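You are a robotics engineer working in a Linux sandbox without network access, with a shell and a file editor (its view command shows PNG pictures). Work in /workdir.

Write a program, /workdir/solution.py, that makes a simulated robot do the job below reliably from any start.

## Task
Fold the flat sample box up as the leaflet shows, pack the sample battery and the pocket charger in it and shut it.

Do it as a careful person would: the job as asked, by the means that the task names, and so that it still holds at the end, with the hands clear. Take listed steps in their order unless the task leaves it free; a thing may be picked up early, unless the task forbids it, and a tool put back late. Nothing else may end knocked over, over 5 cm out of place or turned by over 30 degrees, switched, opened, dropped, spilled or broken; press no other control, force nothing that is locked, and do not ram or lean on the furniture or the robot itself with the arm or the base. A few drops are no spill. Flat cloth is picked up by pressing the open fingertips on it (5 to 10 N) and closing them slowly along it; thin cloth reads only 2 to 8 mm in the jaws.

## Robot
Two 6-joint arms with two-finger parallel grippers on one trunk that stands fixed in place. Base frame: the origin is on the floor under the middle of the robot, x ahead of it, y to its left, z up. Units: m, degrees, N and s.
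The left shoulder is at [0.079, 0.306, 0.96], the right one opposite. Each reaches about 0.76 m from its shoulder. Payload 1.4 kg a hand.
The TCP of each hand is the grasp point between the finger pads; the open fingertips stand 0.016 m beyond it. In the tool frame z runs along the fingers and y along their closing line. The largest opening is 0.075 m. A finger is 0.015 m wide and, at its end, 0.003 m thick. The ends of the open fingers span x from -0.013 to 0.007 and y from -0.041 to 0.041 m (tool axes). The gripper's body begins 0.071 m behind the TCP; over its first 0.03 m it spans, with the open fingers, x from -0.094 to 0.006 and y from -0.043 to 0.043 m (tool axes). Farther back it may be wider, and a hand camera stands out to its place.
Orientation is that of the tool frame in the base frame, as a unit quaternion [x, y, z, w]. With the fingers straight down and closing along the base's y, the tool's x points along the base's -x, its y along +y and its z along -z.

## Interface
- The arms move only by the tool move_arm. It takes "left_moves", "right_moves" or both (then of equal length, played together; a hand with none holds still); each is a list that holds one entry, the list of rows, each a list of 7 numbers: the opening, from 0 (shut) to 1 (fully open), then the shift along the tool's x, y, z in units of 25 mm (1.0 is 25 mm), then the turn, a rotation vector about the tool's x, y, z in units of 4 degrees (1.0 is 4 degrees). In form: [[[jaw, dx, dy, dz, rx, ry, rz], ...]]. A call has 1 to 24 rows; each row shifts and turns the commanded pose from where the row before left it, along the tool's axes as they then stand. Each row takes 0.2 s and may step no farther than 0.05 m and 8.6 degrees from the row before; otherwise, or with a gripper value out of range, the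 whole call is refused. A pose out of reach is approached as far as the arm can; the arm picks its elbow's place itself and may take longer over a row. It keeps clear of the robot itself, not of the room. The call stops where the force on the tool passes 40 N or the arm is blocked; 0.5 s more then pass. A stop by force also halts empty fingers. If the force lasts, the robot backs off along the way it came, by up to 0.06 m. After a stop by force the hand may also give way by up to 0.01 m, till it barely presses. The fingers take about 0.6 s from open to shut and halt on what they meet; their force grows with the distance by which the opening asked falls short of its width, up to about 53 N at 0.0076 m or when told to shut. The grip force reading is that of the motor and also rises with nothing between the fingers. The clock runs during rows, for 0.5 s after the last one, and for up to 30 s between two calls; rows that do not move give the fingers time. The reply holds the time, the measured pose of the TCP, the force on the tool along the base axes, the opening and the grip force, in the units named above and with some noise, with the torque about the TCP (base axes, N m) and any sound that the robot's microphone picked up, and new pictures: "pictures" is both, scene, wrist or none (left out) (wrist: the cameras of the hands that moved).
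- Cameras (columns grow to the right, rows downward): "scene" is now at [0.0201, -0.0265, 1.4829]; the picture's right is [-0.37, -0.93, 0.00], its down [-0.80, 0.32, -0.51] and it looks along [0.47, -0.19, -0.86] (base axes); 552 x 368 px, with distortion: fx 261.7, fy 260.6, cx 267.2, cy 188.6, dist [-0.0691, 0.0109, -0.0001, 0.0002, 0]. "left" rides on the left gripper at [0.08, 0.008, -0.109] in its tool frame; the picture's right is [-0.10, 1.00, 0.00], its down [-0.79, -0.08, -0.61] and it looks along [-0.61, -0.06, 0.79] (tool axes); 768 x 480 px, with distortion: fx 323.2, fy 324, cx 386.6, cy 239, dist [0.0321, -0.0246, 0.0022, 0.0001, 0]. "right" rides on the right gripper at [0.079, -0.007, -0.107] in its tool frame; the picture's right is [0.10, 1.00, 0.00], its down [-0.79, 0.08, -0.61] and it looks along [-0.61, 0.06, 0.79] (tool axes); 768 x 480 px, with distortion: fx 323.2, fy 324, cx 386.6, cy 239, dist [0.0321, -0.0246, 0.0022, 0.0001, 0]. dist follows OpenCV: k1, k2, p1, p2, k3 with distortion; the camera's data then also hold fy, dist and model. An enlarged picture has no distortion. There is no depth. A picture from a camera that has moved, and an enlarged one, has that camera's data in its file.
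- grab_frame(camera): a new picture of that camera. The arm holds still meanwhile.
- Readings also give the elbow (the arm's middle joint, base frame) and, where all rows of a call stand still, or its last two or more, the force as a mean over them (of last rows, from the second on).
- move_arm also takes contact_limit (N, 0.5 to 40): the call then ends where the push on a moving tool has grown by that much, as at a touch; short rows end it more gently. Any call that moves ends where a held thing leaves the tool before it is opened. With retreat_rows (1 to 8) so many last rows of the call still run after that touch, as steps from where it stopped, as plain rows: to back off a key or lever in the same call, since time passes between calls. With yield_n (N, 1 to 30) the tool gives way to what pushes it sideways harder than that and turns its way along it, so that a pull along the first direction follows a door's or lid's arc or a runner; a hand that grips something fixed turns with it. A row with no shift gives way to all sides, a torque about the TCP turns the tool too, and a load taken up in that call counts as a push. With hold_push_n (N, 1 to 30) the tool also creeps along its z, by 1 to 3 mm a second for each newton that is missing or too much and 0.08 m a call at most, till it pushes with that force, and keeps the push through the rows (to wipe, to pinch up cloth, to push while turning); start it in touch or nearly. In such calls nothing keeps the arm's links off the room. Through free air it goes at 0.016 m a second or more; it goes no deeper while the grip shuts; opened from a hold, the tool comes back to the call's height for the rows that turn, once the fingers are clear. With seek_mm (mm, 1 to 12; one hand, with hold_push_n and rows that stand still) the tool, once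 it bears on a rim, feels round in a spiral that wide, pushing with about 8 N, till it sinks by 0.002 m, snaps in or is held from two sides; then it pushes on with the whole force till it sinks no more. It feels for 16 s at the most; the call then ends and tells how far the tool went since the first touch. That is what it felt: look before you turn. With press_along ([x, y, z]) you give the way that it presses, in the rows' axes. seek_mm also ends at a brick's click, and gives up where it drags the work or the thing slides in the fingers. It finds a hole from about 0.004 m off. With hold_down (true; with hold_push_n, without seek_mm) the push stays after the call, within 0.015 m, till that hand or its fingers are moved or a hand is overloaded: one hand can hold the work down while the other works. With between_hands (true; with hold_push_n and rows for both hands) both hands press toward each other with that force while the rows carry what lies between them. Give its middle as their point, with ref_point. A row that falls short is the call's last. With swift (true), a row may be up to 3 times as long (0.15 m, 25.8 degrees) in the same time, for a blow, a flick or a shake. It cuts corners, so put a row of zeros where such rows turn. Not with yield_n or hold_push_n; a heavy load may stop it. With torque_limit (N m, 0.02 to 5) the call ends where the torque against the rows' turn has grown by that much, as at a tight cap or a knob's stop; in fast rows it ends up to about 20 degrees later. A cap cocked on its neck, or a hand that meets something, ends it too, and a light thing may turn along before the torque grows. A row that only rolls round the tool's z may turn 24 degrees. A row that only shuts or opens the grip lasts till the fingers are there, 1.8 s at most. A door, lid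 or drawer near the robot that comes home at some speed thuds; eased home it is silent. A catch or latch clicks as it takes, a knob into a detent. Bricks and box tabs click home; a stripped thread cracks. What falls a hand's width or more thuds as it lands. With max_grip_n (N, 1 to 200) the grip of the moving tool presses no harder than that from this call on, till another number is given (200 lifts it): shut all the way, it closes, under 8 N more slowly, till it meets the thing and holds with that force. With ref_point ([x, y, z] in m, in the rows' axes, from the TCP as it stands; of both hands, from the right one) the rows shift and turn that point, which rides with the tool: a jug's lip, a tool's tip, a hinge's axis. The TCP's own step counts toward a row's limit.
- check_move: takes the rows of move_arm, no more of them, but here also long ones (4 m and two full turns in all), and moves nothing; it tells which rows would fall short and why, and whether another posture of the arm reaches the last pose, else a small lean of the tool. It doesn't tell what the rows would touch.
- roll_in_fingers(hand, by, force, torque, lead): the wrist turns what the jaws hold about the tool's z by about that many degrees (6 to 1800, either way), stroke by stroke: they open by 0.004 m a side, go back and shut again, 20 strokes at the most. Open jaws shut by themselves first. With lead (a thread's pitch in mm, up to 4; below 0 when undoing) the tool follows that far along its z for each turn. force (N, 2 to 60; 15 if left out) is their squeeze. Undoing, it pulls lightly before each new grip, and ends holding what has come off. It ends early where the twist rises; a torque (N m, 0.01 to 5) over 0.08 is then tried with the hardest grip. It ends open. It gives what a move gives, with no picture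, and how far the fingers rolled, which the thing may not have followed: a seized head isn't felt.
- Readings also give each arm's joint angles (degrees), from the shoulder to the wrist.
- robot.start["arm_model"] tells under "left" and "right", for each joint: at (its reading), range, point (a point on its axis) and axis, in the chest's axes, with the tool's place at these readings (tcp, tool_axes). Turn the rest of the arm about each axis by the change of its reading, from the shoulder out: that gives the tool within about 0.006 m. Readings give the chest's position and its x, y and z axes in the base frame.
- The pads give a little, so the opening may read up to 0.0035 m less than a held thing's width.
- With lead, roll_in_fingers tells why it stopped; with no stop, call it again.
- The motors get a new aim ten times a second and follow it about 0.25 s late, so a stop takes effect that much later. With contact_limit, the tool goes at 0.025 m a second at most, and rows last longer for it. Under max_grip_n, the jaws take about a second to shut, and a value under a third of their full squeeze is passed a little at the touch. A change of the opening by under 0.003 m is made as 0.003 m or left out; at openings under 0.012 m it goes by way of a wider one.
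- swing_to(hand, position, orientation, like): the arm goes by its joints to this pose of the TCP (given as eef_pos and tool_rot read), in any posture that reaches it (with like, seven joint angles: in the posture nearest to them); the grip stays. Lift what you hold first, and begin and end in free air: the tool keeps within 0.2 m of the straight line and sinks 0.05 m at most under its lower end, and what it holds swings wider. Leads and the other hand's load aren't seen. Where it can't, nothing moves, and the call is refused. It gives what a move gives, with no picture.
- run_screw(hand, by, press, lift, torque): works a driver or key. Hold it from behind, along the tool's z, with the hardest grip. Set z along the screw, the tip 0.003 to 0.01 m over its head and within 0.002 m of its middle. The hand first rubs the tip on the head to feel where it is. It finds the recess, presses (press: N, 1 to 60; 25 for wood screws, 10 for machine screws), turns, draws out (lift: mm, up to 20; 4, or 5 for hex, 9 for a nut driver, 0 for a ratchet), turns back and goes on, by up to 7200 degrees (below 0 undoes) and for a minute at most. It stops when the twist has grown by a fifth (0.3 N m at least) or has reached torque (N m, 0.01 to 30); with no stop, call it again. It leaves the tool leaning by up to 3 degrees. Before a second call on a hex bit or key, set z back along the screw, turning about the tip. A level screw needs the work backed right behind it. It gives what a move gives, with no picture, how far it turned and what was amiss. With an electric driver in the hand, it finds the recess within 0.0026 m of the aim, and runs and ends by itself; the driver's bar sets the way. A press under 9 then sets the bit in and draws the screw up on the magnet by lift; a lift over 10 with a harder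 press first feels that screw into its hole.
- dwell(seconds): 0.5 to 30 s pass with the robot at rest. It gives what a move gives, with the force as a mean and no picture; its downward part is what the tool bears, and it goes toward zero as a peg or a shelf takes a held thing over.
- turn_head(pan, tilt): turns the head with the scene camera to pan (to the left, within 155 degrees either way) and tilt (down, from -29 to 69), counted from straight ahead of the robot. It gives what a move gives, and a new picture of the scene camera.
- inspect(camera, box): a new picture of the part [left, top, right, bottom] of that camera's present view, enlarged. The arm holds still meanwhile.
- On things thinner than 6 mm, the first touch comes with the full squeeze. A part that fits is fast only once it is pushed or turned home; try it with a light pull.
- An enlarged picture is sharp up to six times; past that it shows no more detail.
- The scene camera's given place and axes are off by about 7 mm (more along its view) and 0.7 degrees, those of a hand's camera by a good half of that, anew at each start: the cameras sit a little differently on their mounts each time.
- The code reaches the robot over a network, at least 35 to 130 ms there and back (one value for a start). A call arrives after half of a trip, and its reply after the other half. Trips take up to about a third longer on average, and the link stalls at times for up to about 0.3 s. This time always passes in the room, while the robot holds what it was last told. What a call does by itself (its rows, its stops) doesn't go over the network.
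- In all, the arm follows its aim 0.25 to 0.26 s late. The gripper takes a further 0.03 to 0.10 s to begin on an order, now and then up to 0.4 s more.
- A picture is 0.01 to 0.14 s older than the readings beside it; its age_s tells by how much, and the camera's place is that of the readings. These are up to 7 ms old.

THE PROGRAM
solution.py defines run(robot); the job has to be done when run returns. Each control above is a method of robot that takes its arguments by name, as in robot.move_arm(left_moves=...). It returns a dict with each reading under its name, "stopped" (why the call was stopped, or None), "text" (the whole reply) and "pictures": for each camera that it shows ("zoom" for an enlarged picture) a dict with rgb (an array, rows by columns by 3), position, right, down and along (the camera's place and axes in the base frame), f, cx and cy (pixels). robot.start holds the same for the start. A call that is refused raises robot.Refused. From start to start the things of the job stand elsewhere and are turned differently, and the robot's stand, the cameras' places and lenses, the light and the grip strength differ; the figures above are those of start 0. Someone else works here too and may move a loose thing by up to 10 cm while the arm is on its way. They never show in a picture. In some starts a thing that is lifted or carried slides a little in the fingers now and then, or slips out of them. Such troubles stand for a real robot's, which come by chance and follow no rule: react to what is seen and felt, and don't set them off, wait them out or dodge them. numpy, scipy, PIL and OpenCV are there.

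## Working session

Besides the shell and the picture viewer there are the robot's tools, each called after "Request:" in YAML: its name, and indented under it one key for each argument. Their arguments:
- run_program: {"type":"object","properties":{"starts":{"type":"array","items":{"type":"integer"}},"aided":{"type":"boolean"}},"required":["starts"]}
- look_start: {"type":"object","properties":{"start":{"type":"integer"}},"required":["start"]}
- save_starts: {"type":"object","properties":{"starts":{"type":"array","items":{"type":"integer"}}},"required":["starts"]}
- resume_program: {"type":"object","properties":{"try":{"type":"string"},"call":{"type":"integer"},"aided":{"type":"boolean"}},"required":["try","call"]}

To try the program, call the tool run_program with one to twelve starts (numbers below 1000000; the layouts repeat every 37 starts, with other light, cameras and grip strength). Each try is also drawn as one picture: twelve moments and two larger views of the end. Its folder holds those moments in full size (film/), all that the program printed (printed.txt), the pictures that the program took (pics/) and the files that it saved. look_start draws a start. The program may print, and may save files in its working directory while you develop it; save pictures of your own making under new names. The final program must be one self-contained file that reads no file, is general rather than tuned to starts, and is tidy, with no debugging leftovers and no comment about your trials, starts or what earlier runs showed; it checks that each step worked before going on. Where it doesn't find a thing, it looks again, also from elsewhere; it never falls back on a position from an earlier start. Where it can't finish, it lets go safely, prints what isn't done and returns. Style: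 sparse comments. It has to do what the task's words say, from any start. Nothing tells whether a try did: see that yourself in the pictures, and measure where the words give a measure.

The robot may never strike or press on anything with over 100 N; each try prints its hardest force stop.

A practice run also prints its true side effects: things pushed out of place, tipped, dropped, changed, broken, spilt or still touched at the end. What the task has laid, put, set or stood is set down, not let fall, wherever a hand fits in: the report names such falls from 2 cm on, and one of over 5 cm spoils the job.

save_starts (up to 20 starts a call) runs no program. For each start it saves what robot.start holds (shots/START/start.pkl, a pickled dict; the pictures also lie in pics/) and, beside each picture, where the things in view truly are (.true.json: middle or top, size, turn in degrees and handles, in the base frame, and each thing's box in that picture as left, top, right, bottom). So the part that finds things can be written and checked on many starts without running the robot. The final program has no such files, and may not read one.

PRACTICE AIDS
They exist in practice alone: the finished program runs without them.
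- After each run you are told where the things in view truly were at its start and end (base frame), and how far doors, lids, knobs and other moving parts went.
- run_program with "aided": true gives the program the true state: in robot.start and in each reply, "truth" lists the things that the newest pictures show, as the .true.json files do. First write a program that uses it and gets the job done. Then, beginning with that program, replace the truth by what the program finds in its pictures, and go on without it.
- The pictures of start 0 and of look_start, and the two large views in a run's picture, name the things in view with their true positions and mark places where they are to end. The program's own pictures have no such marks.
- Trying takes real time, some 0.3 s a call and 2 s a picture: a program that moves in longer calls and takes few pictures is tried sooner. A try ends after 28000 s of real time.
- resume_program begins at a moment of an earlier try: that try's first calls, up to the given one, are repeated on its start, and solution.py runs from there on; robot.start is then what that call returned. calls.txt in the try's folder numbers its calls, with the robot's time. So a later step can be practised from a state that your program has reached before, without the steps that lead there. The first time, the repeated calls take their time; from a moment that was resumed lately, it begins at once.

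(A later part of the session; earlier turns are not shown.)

```bash
cd /workdir; wc -l src/*.py; cat src/a_arm.py src/b_rig.py
```

```text
  266 src/a_arm.py
  215 src/b_rig.py
  187 src/c_box.py
  310 src/d_sight.py
  266 src/e_cell.py
  439 src/f_folds.py
  407 src/g_job.py
 2090 total
"""Fold the flat sample box, pack the battery and the charger in it, and shut it."""
import collections
import contextlib
import copy
import functools
import itertools

import cv2
import numpy as np
from scipy.ndimage import map_coordinates
from scipy.spatial import cKDTree
from scipy.spatial.transform import Rotation

X, Y, Z = np.eye(3)
ZERO = np.zeros(3)
TABLE = 0.74
HANDS = ('left', 'right')
OPENING = 0.075
PINCH = 0.005  # the share of it that holds card firmly
TIP = 0.016 * Z
BENT = 0.55  # radians; with a straighter elbow the arm does not come to rest
GENTLY = {'step': 0.012, 'turn': 5}
STIFFNESS = np.array([80, 80, 80, 10, 10, 10.0])
DOUBT = np.diag([.015, .012, .012, .04, .04, .03, .013, .013, .006]) ** 2  # of an arm's error


def vec(*values):
    return np.array(values, float)


def unit(v):
    return np.asarray(v, float) / np.linalg.norm(v)


def cross(a, b):
    return np.stack([a[..., 1] * b[..., 2] - a[..., 2] * b[..., 1],
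                     a[..., 2] * b[..., 0] - a[..., 0] * b[..., 2],
                     a[..., 0] * b[..., 1] - a[..., 1] * b[..., 0]], -1)


def expm(v):
    return cv2.Rodrigues(np.asarray(v, float))[0]


def logm(R):
    return Rotation.from_matrix(R).as_rotvec()


def rot(axis, degrees):
    return expm(axis * np.radians(degrees))


def sincos(degrees):
    return np.sin(np.radians(degrees)), np.cos(np.radians(degrees))


def wrap(degrees, period=360):
    return (degrees + period / 2) % period - period / 2


def tool(azimuth, tilt=0, roll=0):
    """Fingers down, the hand's camera looking toward azimuth, fingers tilted that way."""
    return rot(Z, azimuth) @ rot(Y, -tilt) @ np.diag([-1.0, 1, -1]) @ rot(Z, roll)


def tool_axes(x, z):
    return np.c_[x, cross(z, x), z]


def climb(score, x, steps, rounds=4):
    """Pattern search for the highest score, with steps that halve from round to round."""
    best = score(x)
    for size in 0.5 ** np.arange(rounds):
        better = True
        while better:
            better = False
            for step in np.vstack([steps, -steps]) * size:
                while (value := score(x + step)) > best:
                    x, best, better = x + step, value, True
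    return x, best


class Hitch(Exception):
    """A step cannot go on as planned."""


class Pose:
    """A place for the fingertips (or the point `at` beside them), and the force they exert."""

    def __init__(self, point, R, jaw=None, force=ZERO, at=ZERO):
        self.tip, self.R, self.jaw, self.force, self.at = point - R @ at, R, jaw, force, at

    def but(self, shift=ZERO, jaw=None, force=ZERO):
        jaw = self.jaw if jaw is None else jaw
        return Pose(self.tip + self.R @ self.at + shift, self.R, jaw, force, self.at)


# The hand and forearm as balls (x, y, z, radius in mm), each set in its own link's frame.
FINGER = np.array([[0, 1, -5, 4], [-5, 3, -15, 6], [2, 4, -28, 5], [-20, 4, -28, 6], [0, 8, -50, 8],
                   [-20, 8, -50, 9], [-40, 8, -52, 7], [-3, 13, -75, 11], [-30, 13, -75, 13],
                   [-57, 13, -75, 13], [-84, 13, -78, 10]]) / 1e3
GUARD = np.array([[-9, 22, -6, 4], [-61, 8, -30, 3]]) / 1e3
PALM = np.array([[x, 23, z, 18] for x in (-74, -44, -14) for z in (-107, -135)]
                + [[-96, 24, -77, 5], [-7, 40, -93, 5], [-75, 48, -93, 4], [-45, 4, -169, 29],
                   [-92, 11, -128, 4], [-26, 18, -147, 10], [30, 0, -140, 9], [50, 8, -135, 8],
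                   [88, 3, -137, 19]]) / 1e3
WRIST = np.array([[4, 30, 12, 30], [14, 41, -13, 16], [1, 11, -3, 29], [-13, 38, -12, 20]]) / 1e3
LINK = np.array([[-17, -3, 2, 49], [-80, 12, -78, 20], [-66, -6, -62, 39], [-11, 15, -9, 35],
                 [19, 0, 6, 47], [-74, 0, -39, 33]]) / 1e3
FOREARM = np.array([[-47, 0, 21, 39], [-104, 0, 25, 38], [-150, 0, 23, 42],
                    [-196, 0, 21, 55]]) / 1e3
UPPER_ARM = np.array([[0, 0, z, r] for z, r in ((110, 34), (145, 36), (180, 44), (220, 60),
                                                (264, 75))]) / 1e3
LOAD = np.array([[x, y, -4, 9] for x in (-35, 0, 35) for y in (-17, 17)]) / 1e3
SOLID = slice(0, -2 * len(GUARD))


def gap(a, b):
    squares = (a[:, None, :3] ** 2).sum(2) + (b[:, :3] ** 2).sum(1) - 2 * a[:, :3] @ b[:, :3].T
    return (np.sqrt(np.maximum(squares, 0)) - a[:, 3:] - b[:, 3]).min()


def trunk_gap(balls):
    dx, dz = balls[:, 0] - 0.166, balls[:, 2] - 0.868
    outside = np.hypot(np.maximum(dx, 0), np.maximum(dz, 0))
    return (outside + np.minimum(np.maximum(dx, dz), 0) - balls[:, 3]).min()


class Arm:
    """Kinematics of one arm, with the learnt difference between its readings and the truth."""
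    JOINTS = [0, 1, 3, 4, 5, 6]

    def __init__(self, start, name):
        model, chest = start['arm_model'][name], np.array(start['chest position'])
        at, axis, point, limits = (np.array(model[k])[self.JOINTS]
                                   for k in ('at', 'axis', 'point', 'range'))
        self.name, self.side, self.flip = name, 1 if name == 'left' else -1, np.ones(3)
        self.at, self.limits = np.radians(at), np.radians(limits + [0.7, -0.7]).T
        self.axis, self.point = np.array([unit(a) for a in axis]), point + chest
        self.tcp = model['tcp'] + chest
        self.R0 = Rotation.from_matrix(np.array(model['tool_axes']).T).as_matrix()
        self.error = np.zeros(9)  # six joint offsets and a shift of the whole arm
        self.mounts, self.seen, self.sightings = [], [], 0
        self.read(start)
        self.command, self.aim, self.jaw = (self.p, self.R), self.q, min(1, self.width / OPENING)

    def mirror(self):
        m = self.flip = vec(1, -1, 1)
        self.side, self.axis, self.point = -self.side, -self.axis * m, self.point * m
        (self.tcp, self.R0), (self.p, self.R), self.command = (
            (p * m, R * np.outer(m, m))
            for p, R in ((self.tcp, self.R0), (self.p, self.R), self.command))

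    def read(self, reply):
        m = self.flip
        self.p = reply[self.name + '_eef_pos'] * m
        self.R = Rotation.from_quat(reply[self.name + '_tool_rot']).as_matrix() * np.outer(m, m)
        self.width = reply[self.name + '_grip_width']
        self.joints = np.array(reply[self.name + '_joint angles'])
        self.q = self.ik(self.p, self.R, np.radians(self.joints[self.JOINTS]))[0]

    def fk(self, q):
        R, t, points, axes = np.eye(3), ZERO, np.empty((6, 3)), np.empty((6, 3))
        for k in range(6):
            points[k], axes[k] = R @ self.point[k] + t, R @ self.axis[k]
            R = R @ expm(self.axis[k] * (q[k] - self.at[k]))
            t = points[k] - R @ self.point[k]
        return R @ self.tcp + t, R @ self.R0, points, axes

    def ik(self, p, R, q, offsets=0):
        for _ in range(40):
            tcp, S, points, axes = self.fk(q + offsets)
            miss = np.concatenate([p - tcp, 0.2 * logm(R @ S.T)])
            J = np.vstack([cross(axes, tcp - points).T, 0.2 * axes.T])
            J = J * (np.clip(q + J.T @ miss, *self.limits) != q)
            damping = 1e-5 + 0.1 * np.linalg.norm(miss)
            step = np.linalg.solve(J.T @ J + damping * np.eye(6), J.T @ miss)
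            q = np.clip(q + step, *self.limits)
            if step @ step < 1e-7:
                break
        return q, np.linalg.norm(miss)

    def real(self, q=None):
        p, R = self.fk((self.q if q is None else q) + self.error[:6])[:2]
        return p + R @ TIP + self.error[6:], R

    def lag(self, pose):
        tip, R = self.real()
        return pose.tip - tip + (pose.R - R) @ pose.at

    def solve(self, tip, R, seed=None):
        """The joint readings at which the fingertips truly lie at this pose, and the miss."""
        if seed is None:
            heading = np.arctan2(0.3 - tip[1] * self.side, tip[0] - 0.06)
            seed = np.r_[heading, np.radians([35, 90, 35, 90, 0])]
            roll = logm(self.fk(seed)[1].T @ R)[2] * (self.axis[5] @ self.R0[:, 2])
            seed[5] = np.clip(roll, -1.9, 1.9)
        return self.ik(tip - R @ TIP - self.error[6:], R, seed, self.error[:6])

    def jacobian(self, q, at=ZERO):
        tcp, R, points, axes = self.fk(q + self.error[:6])
        return np.vstack([cross(axes, tcp + R @ (TIP + at) - points).T, axes.T])

    def loaded(self, q, pose):
        """The command under which the soft joints rest at q and exert the pose's force."""
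        return np.clip(q + self.jacobian(q, pose.at)[:3].T @ pose.force / STIFFNESS, *self.limits)

    def slack(self, q, command):
        """Roughly how far the hand is from a joint's end or from a straight elbow."""
        stretch = 0.07 * (min(q[2], command[2]) - BENT)
        return min(0.15 * np.abs(command - self.limits).min(), stretch)

    def felt(self, at=ZERO):
        torque = STIFFNESS * (self.ik(*self.command, self.q)[0] - self.q)
        weight = 1 / vec(1, 1, 1, .12, .12, .12)
        J = self.jacobian(self.q, at)[:3].T
        return np.linalg.lstsq(J * weight[:, None], torque * weight, rcond=None)[0]

    def mount(self):
        return np.median(self.mounts or [ZERO], 0)

    def learn(self, tip, R, noise):
        """Reckons the error anew from all sightings, with the camera's mount as now known."""
        self.seen.append((self.q, tip - R @ self.mount(), R, noise))
        self.error, self.sightings, doubt = np.zeros(9), 0, DOUBT
        for q, tip, R, noise in self.seen:
            p, S = self.real(q)
            H = np.c_[self.jacobian(q), np.eye(6)[:, :3]]
            miss = np.r_[tip + R @ self.mount() - p, logm(R @ S.T)]
            spread = H @ doubt @ H.T + noise + np.diag([.001] * 3 + [.007] * 3) ** 2
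            if miss @ np.linalg.solve(spread, miss) < 60:
                gain = doubt @ H.T @ np.linalg.inv(spread)
                self.error, doubt = self.error + gain @ miss, doubt - gain @ H @ doubt
                self.sightings += 1

    def balls(self, q, jaw, true=True):
        """The arm's body, where it truly is or where the robot believes it to be."""
        p, R, points, axes = self.fk(q + self.error[:6] * true)
        width, load = (self.width, LOAD) if self.laden() else (jaw * OPENING, LOAD[:0])
        tip, half, M = p + R @ TIP, R[:, 1] * width / 2, R * [1, -1, 1]
        forearm = cross(unit(points[3] - points[2]), axes[3])
        wrist, link, fore, upper = (np.c_[cross(y, z), y, z] for y, z in (
            (axes[4], axes[5]), (axes[3], axes[4]), (axes[3], forearm),
            (axes[1], unit(points[2] - points[1]))))
        parts = ((FINGER, tip + half, R), (FINGER, tip - half, M), (PALM, tip, R), (PALM, tip, M),
                 (WRIST, points[4], wrist), (LINK, points[3], link), (FOREARM, points[3], fore),
                 (UPPER_ARM, points[1], upper), (load, tip, R),
                 (GUARD, tip + half, R), (GUARD, tip - half, M))
        centres = np.concatenate([origin + b[:, :3] @ S.T for b, origin, S in parts])
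        return np.c_[centres + self.error[6:] * true, np.concatenate([b[:, 3] for b, *_ in parts])]

    def gripping(self):
        return self.jaw <= PINCH and self.width > 0.001

    def laden(self):
        return self.jaw == 0 and self.width > 0.03

    def body(self, q, jaw, command=None):
        return self.balls(q, jaw), self.balls(q if command is None else command, jaw, False)

    def outline(self):
        """The whole arm as balls, for leaving it out of a picture."""
        joints = self.fk(self.q)[2]
        return np.r_[self.balls(self.q, self.width / OPENING, False)[SOLID],
                     np.c_[np.linspace(joints[1], joints[2], 8), [0.05] * 8],
                     np.c_[np.linspace(joints[2], joints[3], 8), [0.045] * 8]]
def arms_gap(body, other):
    return min(gap(body[0], other[0]) - 0.004, gap(body[1], other[1]) - 0.01)


def room(body, other, obstacles):
    """How far an arm is from the other arm, the trunk and the obstacles."""
    return min(arms_gap(body, other), trunk_gap(body[1]) - 0.01,
               gap(body[0][SOLID], obstacles) + 0.005)


class Rig:
    """Moves the arms through true poses. Left and right swap when the world is mirrored."""

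    def __init__(self, robot):
        self.robot, self.clicks = robot, 0
        self.left, self.right = self.arms = [Arm(robot.start, name) for name in HANDS]

    def obstacles(self):
        return np.zeros((1, 4))

    def other(self, arm):
        return self.right if arm is self.left else self.left

    def call(self, control, **arguments):
        try:
            reply = getattr(self.robot, control)(**arguments)
        except self.robot.Refused as refusal:
            raise Hitch(str(refusal))
        if 'left_eef_pos' in reply:
            for arm in self.arms:
                arm.read(reply)
        self.clicks += str(reply.get('heard')).count('click')
        return reply

    def wait(self, seconds):
        self.call('dwell', seconds=seconds)

    def legs(self, arm, way, q=None):
        jaw = arm.jaw
        for pose in way:
            q, miss = arm.solve(pose.tip, pose.R, q)
            if miss > 0.02:
                raise Hitch('a pose is out of reach')
            jaw = jaw if pose.jaw is None else pose.jaw
            yield q, arm.loaded(q, pose), jaw

    def rows(self, ways, step, turn):
        """The rows of each arm, each with the aim and command that it leaves behind."""
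        length = max(map(len, ways.values()))
        legs = [self.legs(arm, way + way[-1:] * (length - len(way)), arm.aim)
                for arm, way in ways.items()]
        rows, now = {arm: [] for arm in ways}, {arm: arm.command for arm in ways}
        for leg in zip(*legs):
            moves = {}
            for arm, (q, command, jaw) in zip(ways, leg):
                (p, R), (goal, S) = now[arm], arm.fk(command)[:2]
                moves[arm] = q, jaw, goal - p, logm(R.T @ S)
            count = 1 + int(max(max(np.linalg.norm(shift) / step,
                                    np.degrees(np.linalg.norm(spin)) / turn)
                                for _, _, shift, spin in moves.values()))
            for arm, (q, jaw, shift, spin) in moves.items():
                for _ in range(count):
                    p, R = now[arm]
                    row = np.r_[jaw, R.T @ shift * arm.flip / 0.025 / count,
                                np.degrees(spin) * arm.flip * arm.flip[1] / 4 / count]
                    now[arm] = p + shift / count, R @ expm(spin / count)
                    rows[arm].append((row.tolist(), q, now[arm]))
        return rows

    def go(self, ways, step=0.02, turn=8, **options):
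        """Plays a list of poses for each arm in ways, pose by pose together."""
        rows = self.rows(ways, step, turn)
        for first in range(0, max(map(len, rows.values())), 24):
            played = {arm: rows[arm][first:first + 24] for arm in rows}
            moves = {arm.name + '_moves': [[row for row, *_ in played[arm]]] for arm in rows}
            reply = self.call('move_arm', **moves, **options)
            trouble = None
            for arm in rows:
                row, arm.aim, arm.command = played[arm][-1]
                arm.jaw = row[0]
                short = [reply[key] for key in reply if key.startswith(arm.name + ' hand')]
                if short or reply['stopped']:
                    arm.aim, arm.command = arm.q, (arm.p, arm.R)
                    trouble = reply['stopped'] or short[0]
            if trouble:
                raise Hitch(trouble)

    def arrive(self, goals):
        """Leads the commands on till the fingertips have been drawn level with their goals."""
        leads = dict.fromkeys(goals, ZERO)
        for _ in range(4):
            lags = {arm: arm.lag(pose) * [1, 1, 0] for arm, pose in goals.items()}
            if max(map(np.linalg.norm, lags.values())) < 0.002:
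                break
            leads = {arm: leads[arm] + lags[arm].clip(-0.012, 0.012) for arm in goals}
            self.go({arm: [pose.but(leads[arm], force=pose.force)] * 2
                     for arm, pose in goals.items()})

    def track(self, ways, patience=1, ignored=ZERO):
        """Plays the poses one by one, with extra force where the fingers lag; gives that force."""
        extra = dict.fromkeys(ways, ZERO)
        for poses in zip(*ways.values()):
            goals = dict(zip(ways, poses))
            for _ in range(patience):
                self.go({arm: [pose.but(force=pose.force + extra[arm])]
                         for arm, pose in goals.items()}, **GENTLY)
                lags = [lag - (lag @ ignored) * ignored for lag in map(Arm.lag, ways, poses)]
                for arm, lag in zip(ways, lags):
                    extra[arm] = np.clip(extra[arm] + 200 * lag, -5, 5)
                if np.abs(lags).max() < 0.005:
                    break
        return extra

    def expect(self, arm, pose):
        if np.linalg.norm(arm.lag(pose)) > 0.016:
            raise Hitch('the fingers are off their mark')

    def route(self, arm, goal, jaw):
        """A path of the joints to goal, with detours where the direct one is tight."""
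        other, obstacles, random = self.other(arm), self.obstacles(), np.random.default_rng(0)
        other = other.body(other.aim, other.jaw)

        def space(q):
            body = arm.body(q, jaw)
            lowest = (body[0][SOLID, 2] - body[0][SOLID, 3]).min()
            return min(room(body, other, obstacles), lowest - TABLE + 0.005, 0.1 * (q[2] - BENT))

        def shifted(q, shift):
            tip, R = arm.real(q)
            return arm.solve(tip + shift, R, q)[0]

        def astray(q):
            return shifted(q, random.normal(vec(0, 0.04 * arm.side, 0.06), 0.04))

        def detours():
            yield []
            for up in np.outer((0.04, 0.08, 0.12, 0.16), Z):
                for shares in ((0.5,), (0.3, 0.85), (0.15, 0.7), (0, 1)):
                    yield [shifted(arm.aim + u * (goal - arm.aim), up) for u in shares]
            for _ in range(60):
                a, b = astray(arm.aim), astray(goal)
                yield [a, b]
                yield [a, np.clip(random.normal(astray((a + b) / 2), 0.15), *arm.limits), b]

        def points(via, step):
            path = [arm.aim, *via, goal]
            return [a + (b - a) * u for a, b in zip(path, path[1:]) for u in
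                    np.linspace(0, 1, int(np.abs(b - a) @ [5, 5, 4, 2.5, 2, 1] / step) + 2)[1:]]

        ends = [(arm.real(q)[0], space(q)) for q in (arm.aim, goal)]
        best, best_slack = [], -1
        for via in detours():
            slack = 1
            for q in points(via, 0.25)[:-1]:
                tip = arm.real(q)[0]
                wanted = min(there + 0.15 * np.linalg.norm(tip - end) for end, there in ends)
                slack = min(slack, space(q) - min(0.025, wanted - 0.002))
                if slack < best_slack:
                    break
            if slack > best_slack:
                best, best_slack = via, slack
            if slack >= 0:
                break
        return points(best, 0.8)

    def travel(self, goals):
        """Takes one arm after the other through free air to its goal."""
        for arm, pose in goals.items():
            q, miss = arm.solve(pose.tip, pose.R)
            if miss > 0.02:
                raise Hitch('a pose is out of reach')
            jaw = arm.jaw if pose.jaw is None else pose.jaw
            path = self.route(arm, q, max(jaw, arm.jaw))
            self.go({arm: [Pose(*arm.real(q), jaw) for q in path]}, step=0.048, turn=8.5)

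    def park(self):
        if any(arm.gripping() for arm in self.arms):
            raise Hitch('something is caught between the fingers')
        for arm in sorted(self.arms, key=lambda arm: -arm.p[2]):
            rest = vec(0.27, 0.5 * arm.side, 0.96)
            if np.linalg.norm(arm.real()[0] - rest) > 0.05:
                self.travel({arm: Pose(rest, tool(0))})

    def reset_commands(self):
        """Makes the robot's commanded poses the ones that are kept here."""
        for arm in self.arms:
            arm.aim, arm.command = arm.q, arm.fk(arm.q)[:2]
            p, R = arm.command
            orientation = Rotation.from_matrix(R * np.outer(arm.flip, arm.flip)).as_quat()
            self.call('swing_to', hand=arm.name, position=(p * arm.flip).tolist(),
                      orientation=orientation.tolist(), like=arm.joints.tolist())

    def set_down(self, arm):
        tip, R = arm.real()
        for z in np.arange(tip[2], TABLE - 0.015, -0.01):
            self.go({arm: [Pose(vec(*tip[:2], z), R)]})
            if arm.felt()[2] < -5:
                break

    def let_go(self):
        """Sets down and opens what is gripped, and backs low hands off along their fingers."""
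        for arm in sorted(self.arms, key=lambda arm: -arm.p[2]):
            if arm.laden():
                with contextlib.suppress(Hitch):
                    self.set_down(arm)
            tip, R = arm.real()
            if tip[2] < TABLE + 0.2 or arm.gripping():
                jaw = min(1, arm.width / OPENING + 0.25) if arm.width > 0.001 else 0
                here, back = Pose(tip, R, jaw), -0.04 * R[:, 2]
                ways = [[here.but(shift)] for shift in (back, back + 0.03 * Z)
                        if arm.solve(tip + shift, R, arm.q)[0][2] > BENT]
                arm.aim = arm.q
                for way in [[Pose(tip, R), here, here, here]] + ways:
                    with contextlib.suppress(Hitch):
                        self.go({arm: way}, max_grip_n=200)
```

```bash
cd /workdir; cat src/c_box.py src/e_cell.py
```

```text
Panel = collections.namedtuple('Panel', 'parent hinge axis outline')
CARD = 0.0015  # half the card's thickness
FRONT = ('front wall', 'wall top', 'inner wall')
BACK = ('back wall', 'lid', 'flap')
WINGS = ('far wing', 'near wing')
TRAY = FRONT + ('far side', 'near side', 'far front ear', 'near front ear')
WALLS = TRAY + ('far back ear', 'near back ear')


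def part(kind, sx):
    return ('far ' if sx > 0 else 'near ') + kind


def lineage(name):
    return [name] + lineage(PANELS[name].parent) if name != 'floor' else []


def cut_panels():
    """The flat blank about the middle of its floor: x to the far side, y to the lid."""
    panels = {}

    def add(name, parent, outward, corners):
        outline = np.c_[cv2.convexHull(np.float32(corners))[:, 0], np.zeros(len(corners))] / 1e3
        hinge = outward * (outline @ outward).min()
        panels[name] = Panel(parent, hinge, cross(outward, Z), outline)

    for name, parent, (y0, y1), (x0, x1) in (
            ('floor', None, (-66.5, 66.5), (86.5, 86.5)),
            ('front wall', 'floor', (-66.5, -124.7), (88, 88)),
            ('wall top', 'front wall', (-124.7, -131.6), (86.5, 86.5)),
            ('inner wall', 'wall top', (-131.6, -189.2), (83.7, 81.2)),
            ('back wall', 'floor', (66.5, 124.4), (86.3, 86.3)),
            ('lid', 'back wall', (124.4, 247.5), (82.4, 82.4)),
            ('flap', 'lid', (247.5, 297.8), (76.8, 65.4))):
        add(name, parent, Y * np.sign(y1), [(x0, y0), (x1, y1), (-x1, y1), (-x0, y0)])
    side = np.array([(86.5, -63.3), (144.5, -63.3), (144.5, 63.3), (86.5, 63.3)])
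    ear = np.array([(90, 63.3), (142.8, 63.3), (142.8, 104), (133, 124), (90, 124)])
    wing = np.array([(82, 132), (91.5, 133.5), (103, 142), (115.5, 158), (131, 185), (131, 222),
                     (82, 241)])
    for sx in (1, -1):
        add(part('side', sx), 'floor', X * sx, side * [sx, 1])
        add(part('front ear', sx), part('side', sx), -Y, ear * [sx, -1])
        add(part('back ear', sx), part('side', sx), Y, ear * [sx, 1])
        add(part('wing', sx), 'lid', X * sx, wing * [sx, 1])
    return panels


def edge_samples(outline, step, trim):
    """Points along an anticlockwise outline, their outward normals and the lengths they cover."""
    samples = []
    for a, b in zip(outline, np.roll(outline, -1, 0)):
        length = np.linalg.norm(b - a)
        if length > 0.009:
            count, along = max(2, int(length / step)), (b - a) / length
            samples += [(a + along * u, cross(along, Z), length / count)
                        for u in np.linspace(trim, length - trim, count)]
    return [np.array(column) for column in zip(*samples)]


def area_samples(outline, step=0.016):
    low, high = outline.min(0), outline.max(0)
    xs, ys = (np.linspace(a, b, int((b - a) / step) + 2) for a, b in zip(low[:2], high[:2]))
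    polygon = np.float32(outline[:, :2])
    return np.array([(x, y, 0) for x in xs for y in ys
                     if cv2.pointPolygonTest(polygon, (x, y), True) > -0.003])


PANELS = cut_panels()
EDGES = {name: edge_samples(panel.outline, 0.009, 0.004) for name, panel in PANELS.items()}
AREAS = {name: area_samples(panel.outline) for name, panel in PANELS.items()}
HALF_OUTLINE = np.array([
    (32, -189.2), (34, -192.4), (62, -192.4), (64, -189.2), (81.2, -189.2), (83.7, -131.6),
    (88, -126.5), (90, -124), (133, -124), (142.8, -104), (142.8, -64.3), (144.5, -64.3),
    (144.5, 64.3), (142.8, 64.3), (142.8, 104), (133, 124), (90, 124), (86.3, 125.6), (82.4, 132),
    (91.5, 133.5), (103, 142), (115.5, 158), (131, 185), (131, 222), (82.4, 241), (82.4, 248.7),
    (76.8, 248.7), (65.4, 297.8)]) @ np.eye(3)[:2] / 1e3
OUTLINE = edge_samples(np.r_[HALF_OUTLINE, HALF_OUTLINE[::-1] * [-1, 1, 1]], 0.004, 0.003)


class Box:
    """The box at a place (x, y, yaw) with its creases at given angles."""

    def __init__(self, place, angles=()):
        self.place, self.B = np.array(place, float), rot(Z, place[2])
        self.angles = {**dict.fromkeys(PANELS, 0.0), **dict(angles)}
        self.frames = {None: (self.B, vec(*place[:2], TABLE + CARD))}

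    def __getitem__(self, name):
        return self.angles[name]

    def moved(self, place):
        return Box(place, self.angles)

    def bent(self, names, *angles):
        names = [names] if isinstance(names, str) else names
        return Box(self.place, {**self.angles, **dict(zip(names, angles))})

    def bend_to(self, other):
        return sum(abs(other[name] - self[name]) for name in PANELS)

    def frame(self, name):
        if name not in self.frames:
            panel = PANELS[name]
            R, origin = self.frame(panel.parent)
            S = R @ rot(panel.axis, self[name]) if self[name] else R
            self.frames[name] = S, origin + (R - S) @ panel.hinge
        return self.frames[name]

    def axes(self, name):
        return self.frame(name)[0].T

    def put(self, name, points):
        R, origin = self.frame(name)
        return origin + points @ R.T

    def at(self, name, x, y, z=0):
        return self.put(name, vec(x, y, z))

    def local(self, points):
        return (points - self.at('floor', 0, 0)) @ self.B

    def cloud(self, names=PANELS):
        points = np.concatenate([self.put(name, AREAS[name]) for name in names])
        return np.c_[points, np.zeros(len(points))]

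    def solids(self, names=PANELS):
        outlines = {name: PANELS[name].outline for name in names}
        return [self.put(name, np.r_[outline + CARD * Z, outline - CARD * Z])
                for name, outline in outlines.items()]

    def visible_edges(self, eye):
        """Points on the panels' edges that no other panel hides, with a step along each edge."""
        points = np.concatenate([self.put(name, EDGES[name][0]) for name in PANELS])
        steps = np.concatenate([cross(Z, normal) * length[:, None] @ self.axes(name)
                                for name, (_, normal, length) in EDGES.items()])
        seen = np.ones(len(points), bool)
        for name, (rim, normal, _) in EDGES.items():
            R, origin = self.frame(name)
            local, viewer = (points - origin) @ R, (eye - origin) @ R
            behind = np.flatnonzero(local[:, 2] * np.sign(viewer[2]) < -0.002)
            local = local[behind]
            hits = local + (viewer - local) * local[:, 2:] / (local[:, 2:] - viewer[2])
            seen[behind[(hits @ normal.T < (rim * normal).sum(1)).all(1)]] = False
        return points[seen], steps[seen]


class Item:
    """A thing to pack: its size (length, width, height), and its place along the box's x."""

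    def __init__(self, name, size, blue, berth):
        self.name, self.size, self.blue, self.berth = name, vec(*size), blue, berth
        self.place, self.lifted, self.fallen, self.packed = None, False, False, False

    def moved(self, place):
        item = copy.copy(self)
        item.place = place
        return item

    def postures(self):
        """Flat, and after a fall also on its edge."""
        flat, on_edge = copy.copy(self), copy.copy(self)
        flat.size = np.sort(self.size)[::-1]
        on_edge.size = flat.size[[0, 2, 1]]
        return [flat, on_edge] if self.fallen else [flat]

    def on_edge(self):
        return self.size[2] > self.size[1]

    def near(self, other, distance):
        return other is not None and np.linalg.norm((other.place - self.place)[:2]) < distance

    def in_berth(self, box):
        return self.moved(vec(*box.at('floor', self.berth, 0.004)[:2], box.place[2] + 90))

    def put(self, fractions):
        fractions = np.array(list(fractions))
        return vec(*self.place[:2], TABLE) + fractions * self.size @ rot(Z, self.place[2]).T

    def top(self):
        return self.put([(0, 0, 1)])[0]

    def solids(self):
        return [self.put(itertools.product((-0.5, 0.5), (-0.5, 0.5), (0, 1)))]

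    def cloud(self):
        points = self.put(itertools.product(np.linspace(-0.5, 0.5, 5), (-0.5, 0, 0.5), [1]))
        return np.c_[points, np.zeros(len(points))]
WHOLE_TABLE = (0.1, -0.7), (0.9, 0.7)


class Cell(Rig):
    """The rig with its cameras, and what it knows of the box, the items and the table."""

    def __init__(self, robot):
        super().__init__(robot)
        self.box = self.table = self.pan = self.overview = None
        self.items = [Item('battery', (0.085, 0.05, 0.017), True, -0.034),
                      Item('charger', (0.068, 0.044, 0.018), False, 0.036)]
        self.head_error = ZERO, np.eye(3)
        self.pressed = set()  # the creases that have been bent all the way and held there

    def placed_items(self, but=None):
        return [item.in_berth(self.box) if item.packed else item for item in self.items
                if item.place is not None and not (but and but.name == item.name)]

    def obstacles(self, but=None):
        if self.table is None:
            return super().obstacles()
        clouds = [thing.cloud() for thing in [self.box] + self.placed_items(but)]
        return np.concatenate(clouds + [self.table.wall])

    def face(self, pan):
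        if pan != self.pan:
            reply = self.call('turn_head', pan=pan, tilt=60)
            self.pan, self.overview = pan, Picture(reply['pictures']['scene'], self.arms)

    def head_picture(self, low, high):
        """An enlarged picture of that part of the table."""
        corners = self.overview.project(
            np.array([(x, y, TABLE) for x, y in itertools.product(*zip(low, high))]))
        size = self.overview.size
        half = size / 2 * np.clip((np.ptp(corners, axis=0) / size).max(), 0.17, 1)
        middle = np.clip((corners.min(0) + corners.max(0)) / 2, half, size - half)
        frame = np.r_[middle - half, middle + half].round().astype(int).tolist()
        reply = self.call('inspect', camera='scene', box=frame)
        picture = Picture(reply['pictures']['zoom'], self.arms)
        (shift, turn), axes = self.head_error, picture.axes
        return picture.moved(axes @ shift, axes @ turn @ axes.T)

    def hand_picture(self, arm):
        picture = Picture(self.call('grab_frame', camera=arm.name)['pictures'][arm.name], self.arms)
        if arm.jaw == 1 and (mount := picture.mount_error(arm)) is not None:
            arm.mounts += [mount] if np.abs(mount).max() < 0.015 else []
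        tip, R = arm.real()
        turn = R @ arm.R.T
        position = tip - R @ (TIP + arm.mount()) + turn @ (picture.position - arm.p)
        return picture.moved(position - picture.position, turn)

    def view(self, low, high, scale, arm=None):
        picture = self.hand_picture(arm) if arm else self.head_picture(low, high)
        return TopView(picture, low, high, scale)

    def lookouts(self):
        """Brings one camera after the other to bear on the table; None stands for the head's."""
        for pan in (0, 25, -25):
            self.face(pan)
            yield None
        for arm in self.arms:
            self.travel({arm: Pose(vec(0.33, 0.24 * arm.side, 0.99), tool(-20 * arm.side), 0)})
            yield arm
            self.park()

    def around_box(self):
        corners = np.array([self.box.at('floor', x, y)
                            for x in (-0.17, 0.17) for y in (-0.22, 0.33)])
        return corners.min(0)[:2] - [0, 0.02], corners.max(0)[:2] + [0.07, 0.02]

    def box_view(self):
        self.face(0)
        view = self.view(*self.around_box(), 0.001)
        view.card[view.covered(self.placed_items(), 0.012) & (view.card < 0)] = 0
        return view

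    def feel_card(self, arm):
        if arm.width < 0.0009:
            raise Hitch('the card is not between the fingers')

    def see(self, group=()):
        """Measures the box anew; the creases in the group may have any angle by now."""
        loose = {parent for name in group for parent in lineage(name)}
        if self.clicks >= 2:
            self.box = self.box.bent(TRAY, 90, 81, 98, 90, 90, 90, 90)
            loose, group = loose - set(TRAY), [name for name in group if name not in TRAY]
        elif group == FRONT:
            loose |= set(TRAY)
        lookouts = self.lookouts()
        while True:
            view = self.box_view()
            box = view.fit(self.box, loose, group)
            if view.agreement(box, view.card) > 0.78:
                roll = box['wall top'] + box['inner wall']
                top = min(0.6 * roll, 81)
                self.box = box.bent(FRONT[1:], top, roll - top)
                return
            if (arm := next(lookouts, False)) is False:
                raise Hitch('the box is not to be seen')
            view = self.view(*WHOLE_TABLE, 0.004, arm)
            yaws = self.box.place[2] + np.arange(-48, 49, 6)
            self.box = view.settle(view.locate(self.box, view.card, yaws, 0.34), view.card)
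            self.park()

    def spot(self, item, arm=None, radius=0.1):
        """The item as a close look near its supposed place shows it, or None."""
        view = self.view(item.place[:2] - radius, item.place[:2] + radius, 0.0015, arm)
        evidence = view.looks_like(item, self.box)
        fits = [view.settle(view.locate(posture, evidence, range(0, 180, 10), 0.08), evidence)
                for posture in item.postures()]
        return max((fit for fit in fits if view.shows(fit, evidence)), default=None,
                   key=lambda fit: view.cover(fit, evidence) + 50 * fit.on_edge())

    def find(self, item):
        self.face(0)
        guess, item.place = item.moved(item.place), None
        if guess.place is not None and guess.near(found := self.spot(guess), 0.03):
            item.place, item.size = found.place, found.size
            return
        item.fallen = item.lifted
        for arm in self.lookouts():
            view = self.view(*WHOLE_TABLE, 0.004, arm)
            evidence = view.looks_like(item, self.box)
            if item.fallen:
                evidence[distances(view.grid, self.table.spots) > 0.07] = -1
            for _ in range(3):
                guess = view.locate(item.moved(vec(0.45, 0, 0)), evidence, range(0, 180, 15), 0.08)
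                if guess.near(found := self.spot(guess, arm), 0.03):
                    item.place, item.size = found.place, found.size
                    return
                evidence[np.linalg.norm(view.grid - guess.place[:2], axis=2) < 0.06] = -1
        raise Hitch(f'the {item.name} is not to be seen')

    def survey(self):
        """Finds the blank, the items and the table. A lid lying to the right mirrors the world."""
        for arm in self.lookouts():
            view = self.view(*WHOLE_TABLE, 0.004, arm)
            box = view.locate(Box((0.42, 0, 0)), view.card, range(-180, 180, 6), 0.34)
            self.box = view.settle(box, view.card)
            if view.agreement(self.box, view.card) > 0.7:
                break
        else:
            raise Hitch('the flat box is not to be seen')
        x, y, yaw = self.box.place
        if abs(yaw) > 90:
            self.left, self.right, self.pan = self.right, self.left, None
            self.box = Box((x, -y, wrap(180 - yaw)))
            for arm in self.arms:
                arm.mirror()
        self.park()
        self.head_error = ZERO, np.eye(3)
        self.see()
        picture = self.head_picture(*self.around_box())
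        if fit := picture.align(self.box, (8, 5, 4, 3, 3, 3)):
            self.head_error = ((fit[0].position - picture.position) @ picture.axes,
                               picture.axes.T @ fit[0].axes)
        for item in self.items:
            self.find(item)
        self.face(0)
        self.table = Table(self.view(*WHOLE_TABLE, 0.004), [self.box] + self.items)

    def approach(self, goals):
        """Brings the hands up to the box, and checks that it still lies where it was seen."""
        self.travel(goals)
        view = self.box_view()
        box = view.refine(self.box, [], 2)
        if (np.abs(box.place - self.box.place) > (0.008, 0.008, 4)).any():
            raise Hitch('the box has moved')

    def sight(self, arm, pose):
        """Learns the arm's error from its camera's picture of the flat blank."""
        self.approach({arm: pose})
        picture, (tip, R) = self.hand_picture(arm), arm.real()
        view = TopView(picture, *self.around_box(), 0.004)
        seen = view.settle(self.box, view.card)
        turn = self.box.B @ seen.B.T
        eye = self.box.at('floor', 0, 0) + turn @ (picture.position - seen.at('floor', 0, 0))
        guess = picture.moved(eye - picture.position, turn)
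        if fit := guess.align(self.box, (30, 20, 12, 8, 5, 4, 3, 3)):
            turn = fit[0].axes @ picture.axes.T
            lever, J = turn @ (tip - picture.position), np.eye(6)
            J[:3, 3:] = cross(np.eye(3), lever).T
            noise = 0.16 * J @ np.linalg.inv(fit[1] + 1e-3 * np.eye(6)) @ J.T
            arm.learn(fit[0].position + lever, turn @ R, noise)

    def calibrate(self, count):
        spots = (((-0.05, 0.14, 0.08), -30, 0), ((-0.08, 0.04, 0.08), -75, 30),
                 ((0.06, 0.03, 0.06), -60, 15), ((-0.06, 0.09, 0.05), 0, 20),
                 ((-0.02, 0.11, 0.05), -100, 15), ((-0.02, 0.08, 0.09), -45, 10))
        for arm in self.arms:
            for offset, azimuth, tilt in spots[arm.sightings:] + spots[:arm.sightings]:
                if arm.sightings < count:
                    tip = self.box.at('floor', 0, 0.04) + vec(*offset) * [1, arm.side, 1]
                    tip[0] = np.clip(tip[0], 0.3, min(0.46, self.table.wall[:, 0].min() - 0.11))
                    poses = [Pose(point, tool(azimuth * arm.side, tilt), 1)
                             for point in np.linspace(tip, (0.35, 0.2 * arm.side, tip[2]), 12)]
                    self.sight(arm, roomy(poses, lambda pose: leeway(self, {arm: [pose]})))
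            self.park()


class Rehearsal:
    """Stands in for the cell, to tell the least room that an action has with the box at a place."""
    other = Rig.other

    def __init__(self, cell, place, action):
        self.left, self.right, self.table, self.clicks = cell.left, cell.right, cell.table, 0
        self.box, self.joints, self.jaws, self.bodies = cell.box.moved(place), {}, {}, {}
        self.swept, self.pressed = [self.box.cloud()], set()
        self.rooms = [gap(self.swept[0], self.table.wall) - 0.012,
                      place[0] - self.table.edge - 0.05]
        action(self)
        self.least = min(self.rooms)

    def wait(self, *_):
        pass

    feel_card = expect = wait

    def approach(self, goals):
        self.go({arm: [pose] for arm, pose in goals.items()})

    def go(self, ways, **_):
        for poses in itertools.zip_longest(*ways.values()):
            for arm, pose in zip(ways, poses):
                if pose:
                    self.take(arm, pose)
            if len(self.bodies) == 2:
                self.rooms.append(arms_gap(*self.bodies.values()) + 0.004)

    def track(self, ways, *_):
        self.go(ways)
        return dict.fromkeys(ways, ZERO)

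    def take(self, arm, pose):
        q, miss = arm.solve(pose.tip, pose.R, self.joints.get(arm))
        self.joints[arm], command = q, arm.loaded(q, pose)
        self.jaws[arm] = self.jaws.get(arm, 0) if pose.jaw is None else pose.jaw
        true, believed = self.bodies[arm] = arm.body(q, self.jaws[arm], command)
        self.swept.append(true[SOLID][true[SOLID, 2] - true[SOLID, 3] < TABLE + 0.03])
        self.rooms += [arm.slack(q, command) - miss, trunk_gap(believed) - 0.018,
                       gap(true[SOLID], self.table.wall)]
        x, _, z = pose.tip + pose.R @ pose.at - (self.table.edge, 0, TABLE)
        if pose.force[2] < -5:
            self.rooms.append(x + (0.03 if z > 0.02 else -0.004))
        elif pose.force[2] < 0 and z < 0.005:
            self.rooms.append(abs(x + 0.004) - 0.014)


def distances(points, cloud):
    return cKDTree(cloud[:, :2]).query(points[..., :2])[0]


def leeway(cell, ways):
    """The least room that the arms have along these ways."""
    rehearsal = Rehearsal(cell, cell.box.place, lambda stand_in: stand_in.go(ways))
    return min(rehearsal.rooms[2:])


def roomy(options, space, enough=0.015):
    """The first option that leaves space enough, or else the one that leaves most."""
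    tried = []
    for option in options:
        tried.append((space(option), option))
        if tried[-1][0] >= enough:
            break
    return max(tried, key=lambda pair: pair[0])[1]
```

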